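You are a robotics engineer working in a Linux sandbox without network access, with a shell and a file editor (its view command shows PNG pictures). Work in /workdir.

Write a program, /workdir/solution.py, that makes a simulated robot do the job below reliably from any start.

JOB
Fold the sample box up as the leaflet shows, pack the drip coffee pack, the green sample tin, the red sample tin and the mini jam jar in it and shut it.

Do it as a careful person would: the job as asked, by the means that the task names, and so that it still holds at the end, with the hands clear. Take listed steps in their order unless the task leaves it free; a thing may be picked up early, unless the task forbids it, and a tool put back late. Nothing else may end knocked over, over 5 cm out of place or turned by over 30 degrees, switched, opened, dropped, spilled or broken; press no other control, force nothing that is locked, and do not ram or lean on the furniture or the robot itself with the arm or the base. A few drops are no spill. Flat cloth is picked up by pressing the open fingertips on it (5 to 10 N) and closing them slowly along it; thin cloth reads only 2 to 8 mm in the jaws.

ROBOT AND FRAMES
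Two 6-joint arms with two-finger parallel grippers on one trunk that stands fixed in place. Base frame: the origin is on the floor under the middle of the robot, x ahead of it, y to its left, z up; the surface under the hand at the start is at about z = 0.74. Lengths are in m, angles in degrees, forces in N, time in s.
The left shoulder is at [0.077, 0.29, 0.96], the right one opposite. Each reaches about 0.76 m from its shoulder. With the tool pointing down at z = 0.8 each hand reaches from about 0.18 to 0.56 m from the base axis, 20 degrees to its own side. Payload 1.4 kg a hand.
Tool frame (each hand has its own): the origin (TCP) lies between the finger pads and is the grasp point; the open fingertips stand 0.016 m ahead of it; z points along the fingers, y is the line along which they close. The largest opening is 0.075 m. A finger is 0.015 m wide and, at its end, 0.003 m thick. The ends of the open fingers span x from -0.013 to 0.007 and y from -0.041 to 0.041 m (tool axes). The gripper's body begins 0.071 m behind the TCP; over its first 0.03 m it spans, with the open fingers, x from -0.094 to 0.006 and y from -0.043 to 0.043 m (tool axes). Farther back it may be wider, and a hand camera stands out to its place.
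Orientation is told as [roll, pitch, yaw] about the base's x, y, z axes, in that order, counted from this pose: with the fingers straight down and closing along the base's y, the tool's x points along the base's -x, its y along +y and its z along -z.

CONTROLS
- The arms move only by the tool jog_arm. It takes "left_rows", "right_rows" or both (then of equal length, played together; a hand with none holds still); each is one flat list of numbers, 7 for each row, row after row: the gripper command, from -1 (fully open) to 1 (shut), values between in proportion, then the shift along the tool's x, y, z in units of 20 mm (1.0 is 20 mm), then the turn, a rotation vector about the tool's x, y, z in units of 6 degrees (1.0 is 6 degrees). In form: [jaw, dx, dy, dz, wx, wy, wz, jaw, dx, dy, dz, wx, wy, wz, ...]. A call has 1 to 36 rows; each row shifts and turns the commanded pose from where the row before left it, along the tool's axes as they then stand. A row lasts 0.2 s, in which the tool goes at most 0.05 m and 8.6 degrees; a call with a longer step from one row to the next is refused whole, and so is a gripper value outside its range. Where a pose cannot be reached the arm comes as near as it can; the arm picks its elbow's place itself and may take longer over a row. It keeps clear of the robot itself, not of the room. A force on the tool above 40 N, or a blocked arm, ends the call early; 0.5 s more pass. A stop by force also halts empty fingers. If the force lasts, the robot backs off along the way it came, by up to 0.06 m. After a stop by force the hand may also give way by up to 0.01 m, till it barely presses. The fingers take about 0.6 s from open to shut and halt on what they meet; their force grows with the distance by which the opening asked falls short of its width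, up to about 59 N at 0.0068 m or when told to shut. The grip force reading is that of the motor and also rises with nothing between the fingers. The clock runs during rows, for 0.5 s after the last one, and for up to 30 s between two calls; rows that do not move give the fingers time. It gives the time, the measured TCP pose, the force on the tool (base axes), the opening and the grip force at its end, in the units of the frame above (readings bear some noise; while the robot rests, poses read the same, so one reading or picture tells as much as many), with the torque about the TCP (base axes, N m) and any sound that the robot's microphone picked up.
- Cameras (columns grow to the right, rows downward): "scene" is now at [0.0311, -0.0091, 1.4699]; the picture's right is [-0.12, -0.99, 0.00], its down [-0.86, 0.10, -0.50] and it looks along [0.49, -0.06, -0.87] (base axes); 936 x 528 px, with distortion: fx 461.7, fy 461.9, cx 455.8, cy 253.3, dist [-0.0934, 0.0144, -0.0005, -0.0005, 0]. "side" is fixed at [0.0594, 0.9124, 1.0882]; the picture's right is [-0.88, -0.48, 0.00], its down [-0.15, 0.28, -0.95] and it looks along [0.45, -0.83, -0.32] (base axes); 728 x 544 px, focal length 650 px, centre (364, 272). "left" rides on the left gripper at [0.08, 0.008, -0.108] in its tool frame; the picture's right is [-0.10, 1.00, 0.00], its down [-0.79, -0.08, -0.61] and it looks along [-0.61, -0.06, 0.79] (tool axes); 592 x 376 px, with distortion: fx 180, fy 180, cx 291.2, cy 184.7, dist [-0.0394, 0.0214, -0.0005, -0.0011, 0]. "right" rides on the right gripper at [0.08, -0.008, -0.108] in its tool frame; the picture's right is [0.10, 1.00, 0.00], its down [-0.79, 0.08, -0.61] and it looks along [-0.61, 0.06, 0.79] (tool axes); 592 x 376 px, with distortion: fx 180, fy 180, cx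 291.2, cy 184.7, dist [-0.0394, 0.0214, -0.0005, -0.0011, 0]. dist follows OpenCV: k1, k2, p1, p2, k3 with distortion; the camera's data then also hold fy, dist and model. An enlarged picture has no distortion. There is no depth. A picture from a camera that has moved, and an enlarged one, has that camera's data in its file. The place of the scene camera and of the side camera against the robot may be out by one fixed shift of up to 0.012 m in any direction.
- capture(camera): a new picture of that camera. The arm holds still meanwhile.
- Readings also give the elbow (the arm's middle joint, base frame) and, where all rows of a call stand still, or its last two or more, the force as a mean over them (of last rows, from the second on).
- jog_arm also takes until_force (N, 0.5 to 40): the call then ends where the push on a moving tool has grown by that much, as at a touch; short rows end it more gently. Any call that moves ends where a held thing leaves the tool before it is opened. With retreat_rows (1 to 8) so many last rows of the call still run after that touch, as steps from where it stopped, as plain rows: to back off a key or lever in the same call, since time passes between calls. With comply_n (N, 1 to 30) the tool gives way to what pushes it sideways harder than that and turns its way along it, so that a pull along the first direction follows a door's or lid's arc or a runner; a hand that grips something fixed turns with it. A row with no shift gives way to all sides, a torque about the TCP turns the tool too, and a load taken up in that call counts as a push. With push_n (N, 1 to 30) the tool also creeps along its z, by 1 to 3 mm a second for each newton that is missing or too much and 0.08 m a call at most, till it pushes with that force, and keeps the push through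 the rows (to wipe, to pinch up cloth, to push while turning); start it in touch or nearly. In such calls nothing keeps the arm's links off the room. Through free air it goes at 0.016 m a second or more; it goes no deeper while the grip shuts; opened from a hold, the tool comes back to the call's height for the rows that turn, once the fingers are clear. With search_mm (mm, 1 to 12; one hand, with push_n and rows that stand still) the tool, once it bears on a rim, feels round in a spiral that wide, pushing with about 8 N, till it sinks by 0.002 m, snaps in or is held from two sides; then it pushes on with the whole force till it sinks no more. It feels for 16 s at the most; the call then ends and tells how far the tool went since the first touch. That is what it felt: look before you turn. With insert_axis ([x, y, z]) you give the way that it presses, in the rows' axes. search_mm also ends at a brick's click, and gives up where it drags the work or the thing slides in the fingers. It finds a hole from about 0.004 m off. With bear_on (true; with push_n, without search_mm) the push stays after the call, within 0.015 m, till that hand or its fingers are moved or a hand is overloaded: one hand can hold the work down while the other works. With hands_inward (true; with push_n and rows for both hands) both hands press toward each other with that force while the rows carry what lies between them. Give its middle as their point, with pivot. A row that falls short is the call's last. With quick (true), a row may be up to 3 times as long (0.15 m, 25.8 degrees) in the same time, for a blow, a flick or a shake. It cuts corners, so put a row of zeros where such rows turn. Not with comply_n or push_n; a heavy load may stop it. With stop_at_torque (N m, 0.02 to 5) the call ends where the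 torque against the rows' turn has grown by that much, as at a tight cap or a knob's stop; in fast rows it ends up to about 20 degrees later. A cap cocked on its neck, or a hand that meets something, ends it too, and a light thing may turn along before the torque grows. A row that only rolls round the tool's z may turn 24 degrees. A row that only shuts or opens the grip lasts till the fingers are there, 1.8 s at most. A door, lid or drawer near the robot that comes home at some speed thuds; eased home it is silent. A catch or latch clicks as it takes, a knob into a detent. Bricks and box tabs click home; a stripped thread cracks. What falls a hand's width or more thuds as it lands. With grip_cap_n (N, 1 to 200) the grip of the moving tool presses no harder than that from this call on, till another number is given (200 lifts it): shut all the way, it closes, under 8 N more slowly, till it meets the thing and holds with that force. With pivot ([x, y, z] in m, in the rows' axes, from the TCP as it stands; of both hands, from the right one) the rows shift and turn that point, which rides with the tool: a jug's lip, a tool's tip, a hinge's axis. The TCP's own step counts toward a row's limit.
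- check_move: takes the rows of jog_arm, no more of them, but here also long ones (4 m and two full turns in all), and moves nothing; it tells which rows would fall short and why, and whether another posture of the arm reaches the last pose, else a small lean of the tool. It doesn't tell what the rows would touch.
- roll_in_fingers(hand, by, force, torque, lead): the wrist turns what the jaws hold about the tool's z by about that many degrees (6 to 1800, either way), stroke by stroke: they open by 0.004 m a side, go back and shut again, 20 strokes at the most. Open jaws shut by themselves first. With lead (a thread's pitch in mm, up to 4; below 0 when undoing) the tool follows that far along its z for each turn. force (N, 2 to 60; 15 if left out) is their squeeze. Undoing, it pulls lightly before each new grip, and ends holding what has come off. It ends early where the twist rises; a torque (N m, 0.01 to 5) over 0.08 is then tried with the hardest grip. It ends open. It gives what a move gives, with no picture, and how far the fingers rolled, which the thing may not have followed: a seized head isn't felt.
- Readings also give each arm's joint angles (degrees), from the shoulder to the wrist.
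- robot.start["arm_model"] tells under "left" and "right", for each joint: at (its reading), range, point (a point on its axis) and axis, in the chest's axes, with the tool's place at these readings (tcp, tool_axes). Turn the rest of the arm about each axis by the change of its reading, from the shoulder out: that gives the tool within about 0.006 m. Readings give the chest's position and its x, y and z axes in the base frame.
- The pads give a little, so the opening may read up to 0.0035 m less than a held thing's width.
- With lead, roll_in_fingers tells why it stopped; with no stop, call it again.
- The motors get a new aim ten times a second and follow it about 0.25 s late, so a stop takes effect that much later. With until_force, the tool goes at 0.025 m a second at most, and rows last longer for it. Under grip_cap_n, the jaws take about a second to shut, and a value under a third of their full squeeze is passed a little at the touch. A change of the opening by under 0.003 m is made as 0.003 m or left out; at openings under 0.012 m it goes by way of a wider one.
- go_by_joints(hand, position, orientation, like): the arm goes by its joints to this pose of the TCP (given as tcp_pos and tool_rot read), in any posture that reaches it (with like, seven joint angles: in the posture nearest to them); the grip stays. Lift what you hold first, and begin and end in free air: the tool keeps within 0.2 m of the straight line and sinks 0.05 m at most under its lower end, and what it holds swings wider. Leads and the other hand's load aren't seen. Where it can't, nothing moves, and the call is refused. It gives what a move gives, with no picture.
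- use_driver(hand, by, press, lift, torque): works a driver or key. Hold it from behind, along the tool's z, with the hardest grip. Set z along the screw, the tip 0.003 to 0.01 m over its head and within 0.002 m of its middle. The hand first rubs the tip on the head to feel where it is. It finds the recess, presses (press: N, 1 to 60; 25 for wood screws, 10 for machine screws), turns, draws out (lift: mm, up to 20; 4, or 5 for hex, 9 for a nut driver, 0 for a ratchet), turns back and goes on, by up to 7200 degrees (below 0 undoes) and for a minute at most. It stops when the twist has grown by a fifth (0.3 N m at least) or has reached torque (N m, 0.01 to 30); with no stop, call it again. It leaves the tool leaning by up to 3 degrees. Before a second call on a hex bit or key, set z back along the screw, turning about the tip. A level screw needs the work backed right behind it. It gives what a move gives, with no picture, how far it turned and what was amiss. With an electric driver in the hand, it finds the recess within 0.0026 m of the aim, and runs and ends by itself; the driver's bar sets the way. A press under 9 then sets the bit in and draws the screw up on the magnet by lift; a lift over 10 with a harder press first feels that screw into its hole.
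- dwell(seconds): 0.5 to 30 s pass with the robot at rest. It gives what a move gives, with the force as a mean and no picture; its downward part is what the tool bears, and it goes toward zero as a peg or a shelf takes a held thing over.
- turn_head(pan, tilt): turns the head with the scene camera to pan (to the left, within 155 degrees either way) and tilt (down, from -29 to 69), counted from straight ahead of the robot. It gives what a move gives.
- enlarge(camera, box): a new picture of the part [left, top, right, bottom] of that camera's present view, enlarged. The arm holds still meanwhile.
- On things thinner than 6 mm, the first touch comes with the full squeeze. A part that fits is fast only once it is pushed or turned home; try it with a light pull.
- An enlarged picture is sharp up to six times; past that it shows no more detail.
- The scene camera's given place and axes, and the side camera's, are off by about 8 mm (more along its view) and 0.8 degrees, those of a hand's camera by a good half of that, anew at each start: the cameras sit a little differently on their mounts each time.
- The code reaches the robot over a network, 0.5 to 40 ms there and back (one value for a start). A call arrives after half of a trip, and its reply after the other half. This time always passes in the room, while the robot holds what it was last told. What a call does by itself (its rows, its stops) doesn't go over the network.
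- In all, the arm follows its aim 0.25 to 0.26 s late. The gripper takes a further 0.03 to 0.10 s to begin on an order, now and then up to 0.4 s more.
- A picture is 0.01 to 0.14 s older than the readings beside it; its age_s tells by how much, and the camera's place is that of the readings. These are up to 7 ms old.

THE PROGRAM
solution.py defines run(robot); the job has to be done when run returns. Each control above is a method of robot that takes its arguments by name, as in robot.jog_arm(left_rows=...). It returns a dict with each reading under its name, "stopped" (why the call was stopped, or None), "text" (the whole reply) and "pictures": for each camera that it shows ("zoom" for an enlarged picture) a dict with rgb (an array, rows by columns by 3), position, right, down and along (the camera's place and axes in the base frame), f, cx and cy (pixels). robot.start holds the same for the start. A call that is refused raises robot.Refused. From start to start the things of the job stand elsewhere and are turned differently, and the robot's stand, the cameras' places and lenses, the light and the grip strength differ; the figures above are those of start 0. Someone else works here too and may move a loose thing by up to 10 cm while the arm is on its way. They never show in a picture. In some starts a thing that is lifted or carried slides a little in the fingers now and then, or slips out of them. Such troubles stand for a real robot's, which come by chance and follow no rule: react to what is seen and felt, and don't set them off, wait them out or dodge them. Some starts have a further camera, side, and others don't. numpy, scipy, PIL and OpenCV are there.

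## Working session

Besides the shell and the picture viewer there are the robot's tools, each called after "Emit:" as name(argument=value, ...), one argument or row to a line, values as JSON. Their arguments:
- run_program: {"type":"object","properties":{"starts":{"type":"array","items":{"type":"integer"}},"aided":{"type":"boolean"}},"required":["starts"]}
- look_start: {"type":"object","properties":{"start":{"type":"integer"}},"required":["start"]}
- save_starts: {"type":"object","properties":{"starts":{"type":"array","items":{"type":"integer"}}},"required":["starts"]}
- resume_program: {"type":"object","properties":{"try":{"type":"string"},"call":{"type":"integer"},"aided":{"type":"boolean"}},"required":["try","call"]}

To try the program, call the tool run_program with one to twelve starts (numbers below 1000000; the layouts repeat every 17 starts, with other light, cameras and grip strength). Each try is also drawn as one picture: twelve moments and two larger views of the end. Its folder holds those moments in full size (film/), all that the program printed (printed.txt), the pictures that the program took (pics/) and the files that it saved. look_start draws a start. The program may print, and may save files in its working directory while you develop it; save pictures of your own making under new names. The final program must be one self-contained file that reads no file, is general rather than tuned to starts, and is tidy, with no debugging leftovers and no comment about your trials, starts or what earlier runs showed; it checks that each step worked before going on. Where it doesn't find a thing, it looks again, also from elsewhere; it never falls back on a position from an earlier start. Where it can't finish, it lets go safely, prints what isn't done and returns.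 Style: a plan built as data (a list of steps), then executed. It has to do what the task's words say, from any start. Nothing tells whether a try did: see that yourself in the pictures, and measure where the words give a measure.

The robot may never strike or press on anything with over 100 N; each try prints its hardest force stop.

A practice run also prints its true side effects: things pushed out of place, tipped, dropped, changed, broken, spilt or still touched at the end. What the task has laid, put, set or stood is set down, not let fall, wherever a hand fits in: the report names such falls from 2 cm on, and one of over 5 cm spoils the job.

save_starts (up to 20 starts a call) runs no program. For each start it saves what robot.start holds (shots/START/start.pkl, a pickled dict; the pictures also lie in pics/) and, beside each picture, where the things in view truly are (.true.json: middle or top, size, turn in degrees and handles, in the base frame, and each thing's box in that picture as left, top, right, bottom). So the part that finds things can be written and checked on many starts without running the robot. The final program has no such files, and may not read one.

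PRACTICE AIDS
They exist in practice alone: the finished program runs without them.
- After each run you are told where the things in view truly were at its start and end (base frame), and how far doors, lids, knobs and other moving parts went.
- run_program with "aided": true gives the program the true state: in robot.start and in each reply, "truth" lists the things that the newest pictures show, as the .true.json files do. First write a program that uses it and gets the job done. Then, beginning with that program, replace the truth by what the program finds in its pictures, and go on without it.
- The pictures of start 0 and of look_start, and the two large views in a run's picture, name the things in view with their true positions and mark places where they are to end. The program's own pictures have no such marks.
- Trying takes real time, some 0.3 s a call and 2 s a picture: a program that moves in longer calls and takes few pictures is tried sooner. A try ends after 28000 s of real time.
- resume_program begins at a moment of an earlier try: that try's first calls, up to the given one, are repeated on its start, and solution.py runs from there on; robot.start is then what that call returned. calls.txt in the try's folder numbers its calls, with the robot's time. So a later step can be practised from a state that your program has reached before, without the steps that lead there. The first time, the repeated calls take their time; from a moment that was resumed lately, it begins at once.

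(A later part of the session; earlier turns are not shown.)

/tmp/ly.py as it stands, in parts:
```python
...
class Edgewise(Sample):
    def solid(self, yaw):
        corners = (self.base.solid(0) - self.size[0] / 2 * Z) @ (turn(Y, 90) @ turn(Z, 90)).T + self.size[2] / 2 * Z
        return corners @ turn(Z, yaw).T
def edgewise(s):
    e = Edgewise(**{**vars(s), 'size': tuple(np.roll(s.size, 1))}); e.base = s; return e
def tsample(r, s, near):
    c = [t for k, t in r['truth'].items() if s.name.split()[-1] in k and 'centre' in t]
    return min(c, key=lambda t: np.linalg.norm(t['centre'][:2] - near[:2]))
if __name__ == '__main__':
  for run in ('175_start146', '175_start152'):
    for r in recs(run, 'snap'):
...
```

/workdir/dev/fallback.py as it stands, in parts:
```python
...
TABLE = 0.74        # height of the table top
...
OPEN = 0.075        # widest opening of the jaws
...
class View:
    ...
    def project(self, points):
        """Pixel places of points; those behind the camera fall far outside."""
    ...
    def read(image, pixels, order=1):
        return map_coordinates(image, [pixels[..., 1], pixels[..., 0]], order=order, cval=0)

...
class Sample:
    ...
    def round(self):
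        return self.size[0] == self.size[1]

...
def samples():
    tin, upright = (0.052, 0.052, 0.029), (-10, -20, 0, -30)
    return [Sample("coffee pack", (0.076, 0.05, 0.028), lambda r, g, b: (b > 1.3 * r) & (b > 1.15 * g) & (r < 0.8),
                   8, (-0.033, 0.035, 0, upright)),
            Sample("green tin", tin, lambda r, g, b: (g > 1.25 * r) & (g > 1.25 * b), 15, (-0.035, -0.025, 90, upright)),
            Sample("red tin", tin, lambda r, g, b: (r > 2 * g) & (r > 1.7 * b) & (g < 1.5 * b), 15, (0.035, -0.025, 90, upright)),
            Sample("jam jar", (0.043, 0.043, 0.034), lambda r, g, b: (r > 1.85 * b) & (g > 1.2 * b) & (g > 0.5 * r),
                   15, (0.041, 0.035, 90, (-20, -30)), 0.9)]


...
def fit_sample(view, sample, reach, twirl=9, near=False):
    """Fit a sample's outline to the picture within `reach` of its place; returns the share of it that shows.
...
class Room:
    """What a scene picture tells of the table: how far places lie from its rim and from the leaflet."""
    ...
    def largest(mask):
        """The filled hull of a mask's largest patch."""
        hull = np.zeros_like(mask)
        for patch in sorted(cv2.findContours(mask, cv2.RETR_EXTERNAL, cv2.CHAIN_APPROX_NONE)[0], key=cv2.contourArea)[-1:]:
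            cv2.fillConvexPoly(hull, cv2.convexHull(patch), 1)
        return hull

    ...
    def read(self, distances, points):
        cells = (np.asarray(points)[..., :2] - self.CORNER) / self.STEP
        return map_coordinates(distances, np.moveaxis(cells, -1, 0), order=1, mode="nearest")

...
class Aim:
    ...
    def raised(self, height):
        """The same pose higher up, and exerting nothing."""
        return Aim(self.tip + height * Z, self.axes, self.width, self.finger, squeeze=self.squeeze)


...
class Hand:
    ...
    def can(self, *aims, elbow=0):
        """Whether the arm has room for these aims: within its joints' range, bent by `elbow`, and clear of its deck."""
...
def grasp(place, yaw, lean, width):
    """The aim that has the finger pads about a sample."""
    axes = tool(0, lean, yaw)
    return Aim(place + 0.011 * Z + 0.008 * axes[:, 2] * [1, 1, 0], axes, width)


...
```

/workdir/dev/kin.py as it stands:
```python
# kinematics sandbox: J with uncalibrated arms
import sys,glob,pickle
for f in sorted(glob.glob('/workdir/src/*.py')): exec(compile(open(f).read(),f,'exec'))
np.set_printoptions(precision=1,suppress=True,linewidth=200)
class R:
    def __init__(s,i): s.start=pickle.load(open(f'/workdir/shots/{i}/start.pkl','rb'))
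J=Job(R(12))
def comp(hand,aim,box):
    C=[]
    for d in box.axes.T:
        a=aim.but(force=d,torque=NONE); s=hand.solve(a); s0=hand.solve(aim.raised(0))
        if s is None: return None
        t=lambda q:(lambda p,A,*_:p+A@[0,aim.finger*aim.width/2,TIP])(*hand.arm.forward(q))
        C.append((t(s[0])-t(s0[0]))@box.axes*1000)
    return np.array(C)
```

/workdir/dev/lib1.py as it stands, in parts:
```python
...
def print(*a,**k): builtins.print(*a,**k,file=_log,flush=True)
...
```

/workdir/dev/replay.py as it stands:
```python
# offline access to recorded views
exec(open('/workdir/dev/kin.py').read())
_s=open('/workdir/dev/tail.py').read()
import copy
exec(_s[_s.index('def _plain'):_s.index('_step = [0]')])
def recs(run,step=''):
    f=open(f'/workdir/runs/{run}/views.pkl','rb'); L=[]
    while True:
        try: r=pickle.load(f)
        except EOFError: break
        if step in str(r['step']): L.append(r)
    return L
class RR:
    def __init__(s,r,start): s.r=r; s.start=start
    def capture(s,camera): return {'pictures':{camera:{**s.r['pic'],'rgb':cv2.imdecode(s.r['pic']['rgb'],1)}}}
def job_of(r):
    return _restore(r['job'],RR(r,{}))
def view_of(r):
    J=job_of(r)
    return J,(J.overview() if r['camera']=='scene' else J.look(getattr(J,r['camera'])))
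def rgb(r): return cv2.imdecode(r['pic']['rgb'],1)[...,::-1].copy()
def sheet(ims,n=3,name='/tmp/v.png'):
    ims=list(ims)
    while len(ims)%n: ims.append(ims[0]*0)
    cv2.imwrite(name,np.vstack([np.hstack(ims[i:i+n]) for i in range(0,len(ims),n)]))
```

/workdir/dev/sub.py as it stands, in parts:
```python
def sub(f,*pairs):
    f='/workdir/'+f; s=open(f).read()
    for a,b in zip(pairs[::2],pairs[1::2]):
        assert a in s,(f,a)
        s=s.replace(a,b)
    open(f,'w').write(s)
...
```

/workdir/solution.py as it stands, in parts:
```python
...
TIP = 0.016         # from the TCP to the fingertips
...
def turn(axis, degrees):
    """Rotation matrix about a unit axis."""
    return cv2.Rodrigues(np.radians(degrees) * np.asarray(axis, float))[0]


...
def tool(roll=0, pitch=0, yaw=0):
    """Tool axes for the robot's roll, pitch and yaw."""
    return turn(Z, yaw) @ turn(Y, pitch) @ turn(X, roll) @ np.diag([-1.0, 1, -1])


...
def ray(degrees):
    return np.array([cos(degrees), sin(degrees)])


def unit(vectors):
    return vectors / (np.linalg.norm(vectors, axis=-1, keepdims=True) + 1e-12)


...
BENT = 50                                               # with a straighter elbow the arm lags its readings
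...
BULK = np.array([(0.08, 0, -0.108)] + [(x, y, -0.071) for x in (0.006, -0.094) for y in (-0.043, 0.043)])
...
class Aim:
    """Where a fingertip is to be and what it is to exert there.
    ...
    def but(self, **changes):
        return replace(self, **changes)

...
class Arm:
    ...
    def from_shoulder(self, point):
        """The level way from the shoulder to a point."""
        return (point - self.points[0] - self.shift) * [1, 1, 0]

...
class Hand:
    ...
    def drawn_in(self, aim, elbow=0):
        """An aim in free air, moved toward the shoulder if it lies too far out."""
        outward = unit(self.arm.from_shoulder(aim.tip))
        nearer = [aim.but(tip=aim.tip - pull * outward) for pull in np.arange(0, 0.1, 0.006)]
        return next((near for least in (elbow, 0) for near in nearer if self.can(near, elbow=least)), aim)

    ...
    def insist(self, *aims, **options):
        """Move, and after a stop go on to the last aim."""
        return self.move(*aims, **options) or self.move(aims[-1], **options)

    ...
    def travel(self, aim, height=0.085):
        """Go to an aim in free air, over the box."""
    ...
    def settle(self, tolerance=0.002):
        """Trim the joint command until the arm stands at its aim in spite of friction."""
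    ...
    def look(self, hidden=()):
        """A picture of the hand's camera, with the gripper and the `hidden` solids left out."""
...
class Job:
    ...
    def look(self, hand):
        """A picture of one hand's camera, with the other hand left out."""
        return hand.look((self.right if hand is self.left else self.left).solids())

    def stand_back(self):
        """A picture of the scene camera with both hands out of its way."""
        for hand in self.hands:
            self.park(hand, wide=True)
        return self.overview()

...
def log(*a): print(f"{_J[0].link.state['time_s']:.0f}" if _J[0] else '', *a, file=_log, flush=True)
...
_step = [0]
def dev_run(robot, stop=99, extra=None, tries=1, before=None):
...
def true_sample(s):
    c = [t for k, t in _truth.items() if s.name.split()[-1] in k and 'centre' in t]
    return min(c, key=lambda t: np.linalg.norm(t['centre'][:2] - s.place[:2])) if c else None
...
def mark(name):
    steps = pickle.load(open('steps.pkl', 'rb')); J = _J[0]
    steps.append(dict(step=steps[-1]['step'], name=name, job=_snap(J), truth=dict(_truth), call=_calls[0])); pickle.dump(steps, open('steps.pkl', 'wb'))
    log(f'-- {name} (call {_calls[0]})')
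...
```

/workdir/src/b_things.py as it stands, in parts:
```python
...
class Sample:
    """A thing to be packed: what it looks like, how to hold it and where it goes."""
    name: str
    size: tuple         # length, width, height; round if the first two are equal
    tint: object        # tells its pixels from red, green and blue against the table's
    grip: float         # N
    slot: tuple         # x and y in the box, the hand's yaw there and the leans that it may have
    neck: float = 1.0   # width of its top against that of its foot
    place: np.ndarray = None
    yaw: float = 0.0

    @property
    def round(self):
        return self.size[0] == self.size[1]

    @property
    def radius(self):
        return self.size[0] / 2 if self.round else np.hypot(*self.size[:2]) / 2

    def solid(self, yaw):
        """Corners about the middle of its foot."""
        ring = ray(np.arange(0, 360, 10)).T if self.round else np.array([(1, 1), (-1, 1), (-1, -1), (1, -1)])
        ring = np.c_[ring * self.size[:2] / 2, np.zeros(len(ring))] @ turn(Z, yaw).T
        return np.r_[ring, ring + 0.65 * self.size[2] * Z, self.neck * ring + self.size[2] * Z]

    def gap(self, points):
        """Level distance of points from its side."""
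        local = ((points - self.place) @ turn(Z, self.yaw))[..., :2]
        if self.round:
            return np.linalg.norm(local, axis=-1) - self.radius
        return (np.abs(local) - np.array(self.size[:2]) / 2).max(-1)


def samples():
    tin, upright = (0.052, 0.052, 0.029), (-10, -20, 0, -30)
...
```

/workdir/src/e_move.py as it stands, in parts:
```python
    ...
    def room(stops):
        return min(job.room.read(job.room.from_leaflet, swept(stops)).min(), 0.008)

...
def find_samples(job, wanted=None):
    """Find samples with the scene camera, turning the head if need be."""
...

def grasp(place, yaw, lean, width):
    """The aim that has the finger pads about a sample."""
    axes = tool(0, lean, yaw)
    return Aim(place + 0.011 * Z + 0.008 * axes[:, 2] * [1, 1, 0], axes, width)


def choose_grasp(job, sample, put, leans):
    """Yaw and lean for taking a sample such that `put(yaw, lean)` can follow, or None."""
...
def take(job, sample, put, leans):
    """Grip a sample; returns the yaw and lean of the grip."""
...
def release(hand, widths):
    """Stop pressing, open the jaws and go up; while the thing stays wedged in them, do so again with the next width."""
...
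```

View /tmp/v.png

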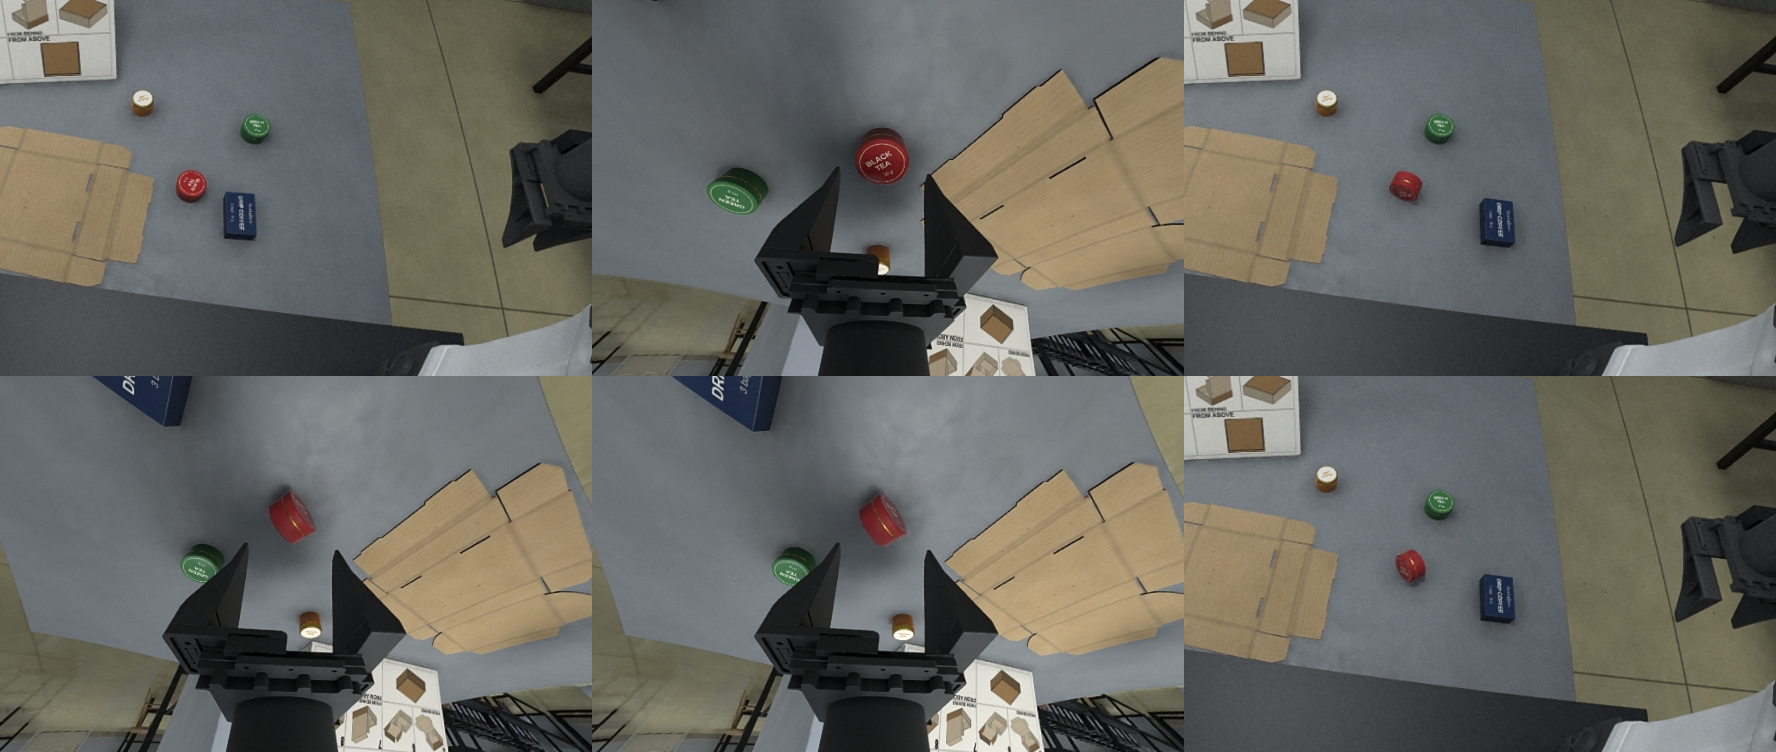

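```bash
cd /workdir; cat > /tmp/ly2.py <<'EOF'
__name__='x'
exec(open('/tmp/ly.py').read())
def overlap(view, s):
    outline = cv2.convexHull(view.project(s.solid(s.yaw) + s.place).astype(np.float32))
    near = np.zeros_like(view.free)
    cv2.fillConvexPoly(near, cv2.convexHull(view.project(1.4 * s.solid(s.yaw) + s.place - 0.005 * Z).round().astype(np.int32)), 1)
    patch = Room.largest(np.uint8(s.tint(*np.moveaxis(view.colour, -1, 0))) & near)
    shape = np.zeros_like(near); cv2.fillConvexPoly(shape, outline.round().astype(np.int32), 1)
    return (shape & patch & view.free).sum() / max(1, ((shape | patch) & view.free).sum()), patch, outline
ims=[]
for run in ('175_start146', '175_start152'):
    for r in recs(run, 'snap'):
        if 'pic' not in r: continue
        J, v = view_of(r); name = r['step'][5:]; s = [x for x in J.samples if x.name == name][0]
        t = tsample(r, s, s.place)
        if name=='green tin':
            c=[t for k,t in r['truth'].items() if 'tin' in k and t['tilt']>45]
            if not c: continue
            t=c[0]
        c = np.r_[t['centre'][:2], TABLE]+([0.008,-0.003,0] if '146' in run else 0)
        s.place = c + [0.006, -0.005, 0]; e = edgewise(s)
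        a, b = fit_sample(v, s, 0.024), fit_sample(v, e, 0.024, 90)
        A,B=overlap(v,s),overlap(v,e)
        print(run, name, r['camera'], 'tilt', t['tilt'], f'up {a:.2f} {A[0]:.2f} edge {b:.2f} {B[0]:.2f} {e.yaw:.0f}  diff {B[0]-A[0]:.2f}')
        im=rgb(r); p=v.project(c+0.02*Z).round().astype(int)
        cv2.drawContours(im,cv2.findContours(B[1],0,1)[0],-1,(0,255,255),1)
        cv2.polylines(im,[A[2].round().astype(np.int32)],True,(255,255,255)); cv2.polylines(im,[B[2].round().astype(np.int32)],True,(255,0,255))
        ims.append(cv2.resize(cv2.getRectSubPix(im,(90,90),tuple(map(float,p))),(180,180)))
sheet(ims,10)
EOF
python3 /tmp/ly2.py
```

```text
175_start146 red tin scene tilt 0 up 1.00 0.80 edge 1.00 0.82 -36  diff 0.02
175_start146 red tin right tilt 0 up 1.00 0.77 edge 0.98 0.80 26  diff 0.03
175_start146 red tin right tilt 0 up 1.00 0.80 edge 0.90 0.74 14  diff -0.06
175_start146 red tin right tilt 0 up 1.00 0.75 edge 0.91 0.77 37  diff 0.02
175_start146 red tin right tilt 0 up 1.00 0.76 edge 1.00 0.78 63  diff 0.02
175_start146 red tin right tilt 0 up 1.00 0.75 edge 0.95 0.73 64  diff -0.02
175_start146 red tin right tilt 0 up 1.00 0.76 edge 0.96 0.77 73  diff 0.00
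175_start146 red tin right tilt 0 up 1.00 0.81 edge 0.98 0.81 72  diff 0.00
175_start146 red tin right tilt 0 up 1.00 0.74 edge 0.95 0.71 -72  diff -0.02
175_start146 red tin right tilt 0 up 1.00 0.81 edge 0.90 0.77 -72  diff -0.04
175_start146 jam jar scene tilt 87 up 0.85 0.63 edge 0.92 0.65 19  diff 0.02
175_start146 jam jar right tilt 87 up 0.77 0.74 edge 0.81 0.70 22  diff -0.04
175_start146 jam jar right tilt 87 up 0.92 0.65 edge 1.00 0.62 22  diff -0.03
175_start146 jam jar right tilt 87 up 0.79 0.72 edge 0.88 0.70 21  diff -0.03
175_start146 jam jar right tilt 87 up 0.88 0.76 edge 0.98 0.74 20  diff -0.02
175_start146 jam jar right tilt 87 up 0.92 0.67 edge 0.98 0.65 20  diff -0.02
175_start146 jam jar right tilt 87 up 0.79 0.76 edge 0.94 0.75 20  diff -0.02
175_start146 jam jar right tilt 87 up 1.00 0.80 edge 1.00 0.85 16  diff 0.05
175_start146 jam jar right tilt 87 up 0.90 0.73 edge 1.00 0.82 11  diff 0.09
175_start146 jam jar right tilt 87 up 0.98 0.79 edge 1.00 0.85 16  diff 0.06
175_start152 red tin scene tilt 0 up 1.00 0.81 edge 1.00 0.83 -34  diff 0.02
175_start152 red tin right tilt 0 up 1.00 0.80 edge 1.00 0.83 31  diff 0.03
175_start152 red tin right tilt 0 up 1.00 0.77 edge 0.92 0.72 13  diff -0.05
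175_start152 red tin right tilt 0 up 1.00 0.77 edge 0.98 0.78 37  diff 0.00
175_start152 red tin right tilt 0 up 1.00 0.80 edge 0.98 0.81 66  diff 0.01
175_start152 red tin right tilt 0 up 1.00 0.74 edge 0.92 0.70 39  diff -0.04
175_start152 red tin right tilt 0 up 1.00 0.78 edge 0.96 0.79 28  diff 0.01
175_start152 red tin right tilt 0 up 1.00 0.82 edge 0.98 0.77 -60  diff -0.05
175_start152 red tin right tilt 0 up 1.00 0.75 edge 0.90 0.71 85  diff -0.04
175_start152 red tin right tilt 0 up 1.00 0.82 edge 0.98 0.78 67  diff -0.03
175_start152 jam jar scene tilt 87 up 0.83 0.65 edge 0.90 0.66 18  diff 0.01
175_start152 jam jar right tilt 87 up 0.75 0.77 edge 0.85 0.74 18  diff -0.03
175_start152 jam jar right tilt 87 up 0.88 0.67 edge 0.96 0.65 22  diff -0.03
175_start152 jam jar right tilt 87 up 0.75 0.76 edge 0.85 0.73 20  diff -0.03
175_start152 jam jar right tilt 87 up 0.81 0.76 edge 0.88 0.74 20  diff -0.02
175_start152 jam jar right tilt 87 up 0.90 0.66 edge 0.96 0.65 20  diff -0.01
175_start152 jam jar right tilt 87 up 0.83 0.75 edge 0.81 0.74 19  diff -0.01
175_start152 jam jar right tilt 87 up 1.00 0.80 edge 1.00 0.88 20  diff 0.08
175_start152 jam jar right tilt 87 up 0.81 0.74 edge 1.00 0.83 14  diff 0.10
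175_start152 jam jar right tilt 87 up 1.00 0.80 edge 1.00 0.89 19  diff 0.09
```

View /tmp/v.png

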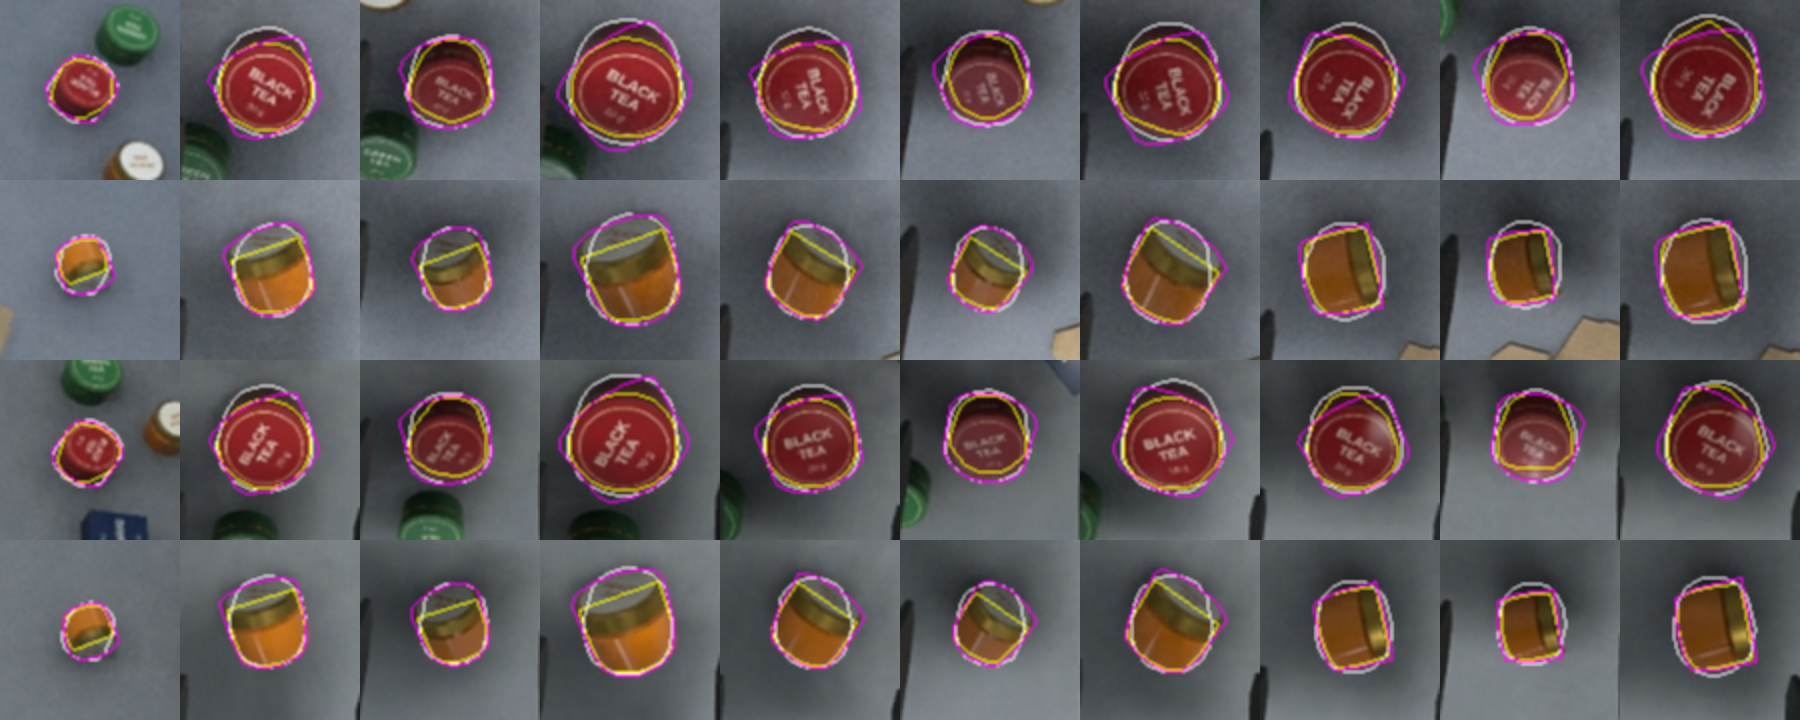

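```bash
cd /workdir; cat > /tmp/re.py <<'EOF'
exec(open('/workdir/dev/replay.py').read())
r=[r for r in recs('175_start146','snap') if 'pic' in r][1]; J=job_of(r); h=J.right
yaws=list(range(-150,151,30))
print('yaws',yaws)
for y in (-0.4,-0.3,-0.2,-0.1,0.0):
    row=[]
    for x in (0.28,0.33,0.38,0.43,0.48,0.53):
        p=np.array([x,y,TABLE]); cell=[]
        for lean in (-50,22,36):
            cell.append(''.join('#' if h.can(grasp(p,yw,lean,OPEN),grasp(p,yw,lean,OPEN).raised(0.08)) else '.' for yw in yaws))
        row.append(cell)
    for k,l in enumerate((-50,22,36)): print(f'y{y:5.1f} {l:4d}',' | '.join(c[k] for c in row))
    print()
print(h.arm.range)
EOF
python3 /tmp/re.py
```

```text
Traceback (most recent call last):
  File "/tmp/re.py", line 1, in <module>
    exec(open('/workdir/dev/replay.py').read())
  File "<string>", line 2, in <module>
  File "<string>", line 2, in <module>
  File "/tmp/re.py", line 1, in <module>
    exec(open('/workdir/dev/replay.py').read())
  File "<string>", line 2, in <module>
  File "<string>", line 2, in <module>
AttributeError: module 're' has no attribute 'match' (consider renaming '/tmp/re.py' since it has the same name as the standard library module named 're' and prevents importing that standard library module)
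```

```bash
cd /workdir; mv /tmp/re.py /tmp/reach1.py; rm -rf /tmp/__pycache__; python3 /tmp/reach1.py
```

```text
yaws [-150, -120, -90, -60, -30, 0, 30, 60, 90, 120, 150]
y -0.4  -50 ..#........ | ..#....#... | ..##..##... | ..######... | ..######... | ..######...
y -0.4   22 ..#######.. | .########.. | .########.. | .###..###.. | .##....##.. | .##.....#..
y -0.4   36 ..#######.. | .###.####.. | ###...###.. | .##....##.. | .##....##.. | .#......#..

y -0.3  -50 ........... | ...#...#... | ...#...##.. | ...######.. | ..#######.. | ..#######..
y -0.3   22 ..#######.. | .#########. | .#########. | .####.####. | .###...###. | .##.....##.
y -0.3   36 ..#######.. | .#########. | .###...###. | .###...###. | .##.....##. | .##.....##.

y -0.2  -50 ........#.. | ...##...#.. | ...##..##.. | ...######.. | ...######.. | ...######..
y -0.2   22 ..#######.. | ..########. | ..######### | ..###..###. | ..##....##. | ..#.....##.
y -0.2   36 ..#######.. | ..####.###. | ..###...### | ..##....##. | ..##....##. | ..#......#.

y -0.1  -50 ........##. | ........##. | ....######. | ...#######. | ...#######. | ...######..
y -0.1   22 ...######.. | ..########. | ..####.#### | ..###...### | ..##.....## | ..#......##
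y -0.1   36 ..####..#.. | ..###...##. | ..###....## | ..##.....## | ..##.....## | ..#......##

y  0.0  -50 ........##. | .......###. | ....######. | ....######. | ....######. | ....#####..
y  0.0   22 ...####.#.. | ...###...#. | ...##....## | ...#.....## | ...#......# | ..........#
y  0.0   36 ...##...... | ...##....#. | ...#.....## | ...#......# | ...#......# | ..........#

[[-148.  173.]
 [ -88.  118.]
 [   2.  175.]
 [ -88.   88.]
 [   2.  178.]
 [-118.  118.]]
```

```bash
cd /workdir; cat > /tmp/ed.py <<'EOF'
exec(open('/workdir/dev/sub.py').read())
sub('src/b_things.py',
'''    yaw: float = 0.0

    @property
    def round(self):
        return self.size[0] == self.size[1]

    @property
    def radius(self):
        return self.size[0] / 2 if self.round else np.hypot(*self.size[:2]) / 2

    def solid(self, yaw):
        """Corners about the middle of its foot."""
        ring = ray(np.arange(0, 360, 10)).T if self.round else np.array([(1, 1), (-1, 1), (-1, -1), (1, -1)])
        ring = np.c_[ring * self.size[:2] / 2, np.zeros(len(ring))] @ turn(Z, yaw).T
        return np.r_[ring, ring + 0.65 * self.size[2] * Z, self.neck * ring + self.size[2] * Z]
''','''    yaw: float = 0.0
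    toppled: bool = False   # by a quarter turn, so that its top points along its yaw

    @property
    def extent(self):
        return self.size[::-1] if self.toppled else self.size

    @property
    def round(self):
        return self.extent[0] == self.extent[1]

    @property
    def radius(self):
        return self.size[0] / 2 if self.round else np.hypot(*self.extent[:2]) / 2

    def solid(self, yaw):
        """Corners about the middle of the place that it covers."""
        length, width, height = self.size
        ring = ray(np.arange(0, 360, 10)).T if length == width else np.array([(1, 1), (-1, 1), (-1, -1), (1, -1)])
        ring = np.c_[ring * (length, width) / 2, np.zeros(len(ring))]
        corners = np.r_[ring, ring + 0.65 * height * Z, self.neck * ring + height * Z]
        if self.toppled:
            corners = (corners - height / 2 * Z) @ turn(Y, 90).T + length / 2 * Z
        return corners @ turn(Z, yaw).T
''',
'''np.array(self.size[:2]) / 2).max(-1)''','''np.array(self.extent[:2]) / 2).max(-1)''')
sub('src/e_move.py',
'''def grasp(place, yaw, lean, width):''','''def look_down(job, place):
    """A picture of the right hand's camera from straight above a place, or as nearly so as it gets."""
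    hand = job.right
    across = np.cross(unit(hand.arm.from_shoulder(place)), Z)
    poses = [turn(across, tilt) @ tool(yaw=yaw) for tilt in (0, 12, 24, 36) for yaw in (90, 45, 0, -45, -90)]
    aims = [Aim(place + 0.21 * Z + axes @ (TIP * Z - BULK[0]), axes) for axes in poses]
    hand.travel(next(filter(partial(hand.can, elbow=BENT), aims), None) or hand.drawn_in(aims[10]))
    return job.look(hand)


def grasp(place, yaw, lean, width):''')
EOF
python3 /tmp/ed.py
cat > dev/lay.py <<'EOF'
def lay_down(J, name, spot, yaw, lid_out):
    """practice only: put a round sample on its side"""
    s = next(x for x in J.samples if x.name == name); h = J.right
    a, b = (-50, 30) if lid_out else (30, -50)
    spot = np.array([*spot, TABLE])
    def put(y, lean): return grasp(spot, yaw, b, OPEN)
    ch = take(J, s, put, (a,))
    if ch is None: log('cannot lay', name); return
    st0 = h.aim; h.trim = np.zeros(6); g = put(0, 0).but(width=st0.width, squeeze=OPEN)
    h.insist(st0.raised(0.07), g.raised(0.07), step=0.025); h.settle(); h.insist(g.raised(0.004), step=0.01)
    release(h, [OPEN]); s.place = spot
    log('laid', name, true_sample(s))
def snap(J, name):
    s = next(x for x in J.samples if x.name == name); _step[0] = 'snap ' + name
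    try: find_samples(J, [s])
    except Trouble as e: log('trouble', e)
    for d in ((0, 0, 0), (0.012, -0.01, 0)): look_down(J, s.place + d)
    log('snap', name, s.place * 1000, true_sample(s)); _step[0] = 'lay'
EOF
cat > /tmp/body.py <<'EOF'
exec(open('/workdir/dev/lay.py').read())
def run(robot):
    def extra(J):
        for s in J.samples: snap(J, s.name)
        rng = np.random.default_rng(int(abs(robot.start['right_tcp_pos'][0]) * 1e4))
        for name in ('red tin', 'jam jar', 'green tin'):
            s = next(x for x in J.samples if x.name == name)
            for k in range(300):
                spot = np.array([rng.uniform(0.34, 0.52), rng.uniform(-0.38, -0.12), TABLE]); yaw = rng.uniform(-90, 120); out = rng.random() < 0.5
                g = grasp(spot, yaw, 30 if out else -50, OPEN)
                if min(o.gap(spot) for o in J.samples if o is not s) > 0.075 and J.room.read(J.room.from_rim, [spot])[0] > 0.06 and J.right.can(g, g.raised(0.08)) and choose_grasp(J, s, lambda *a: g, (-50 if out else 30,)): break
            else: log('no way', name); continue
            try: lay_down(J, name, spot[:2], yaw, out); log('top toward', (yaw + (0 if out else 180)) % 360); snap(J, name)
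            except Trouble as e: log('trouble', e)
        J.stand_back(); mark('clear the work place')
    dev_run(robot, stop=5, extra=extra, tries=1)
EOF
sh dev/build.sh; python3 -c "import ast;ast.parse(open('solution.py').read())"
```

```text
(no output)
```

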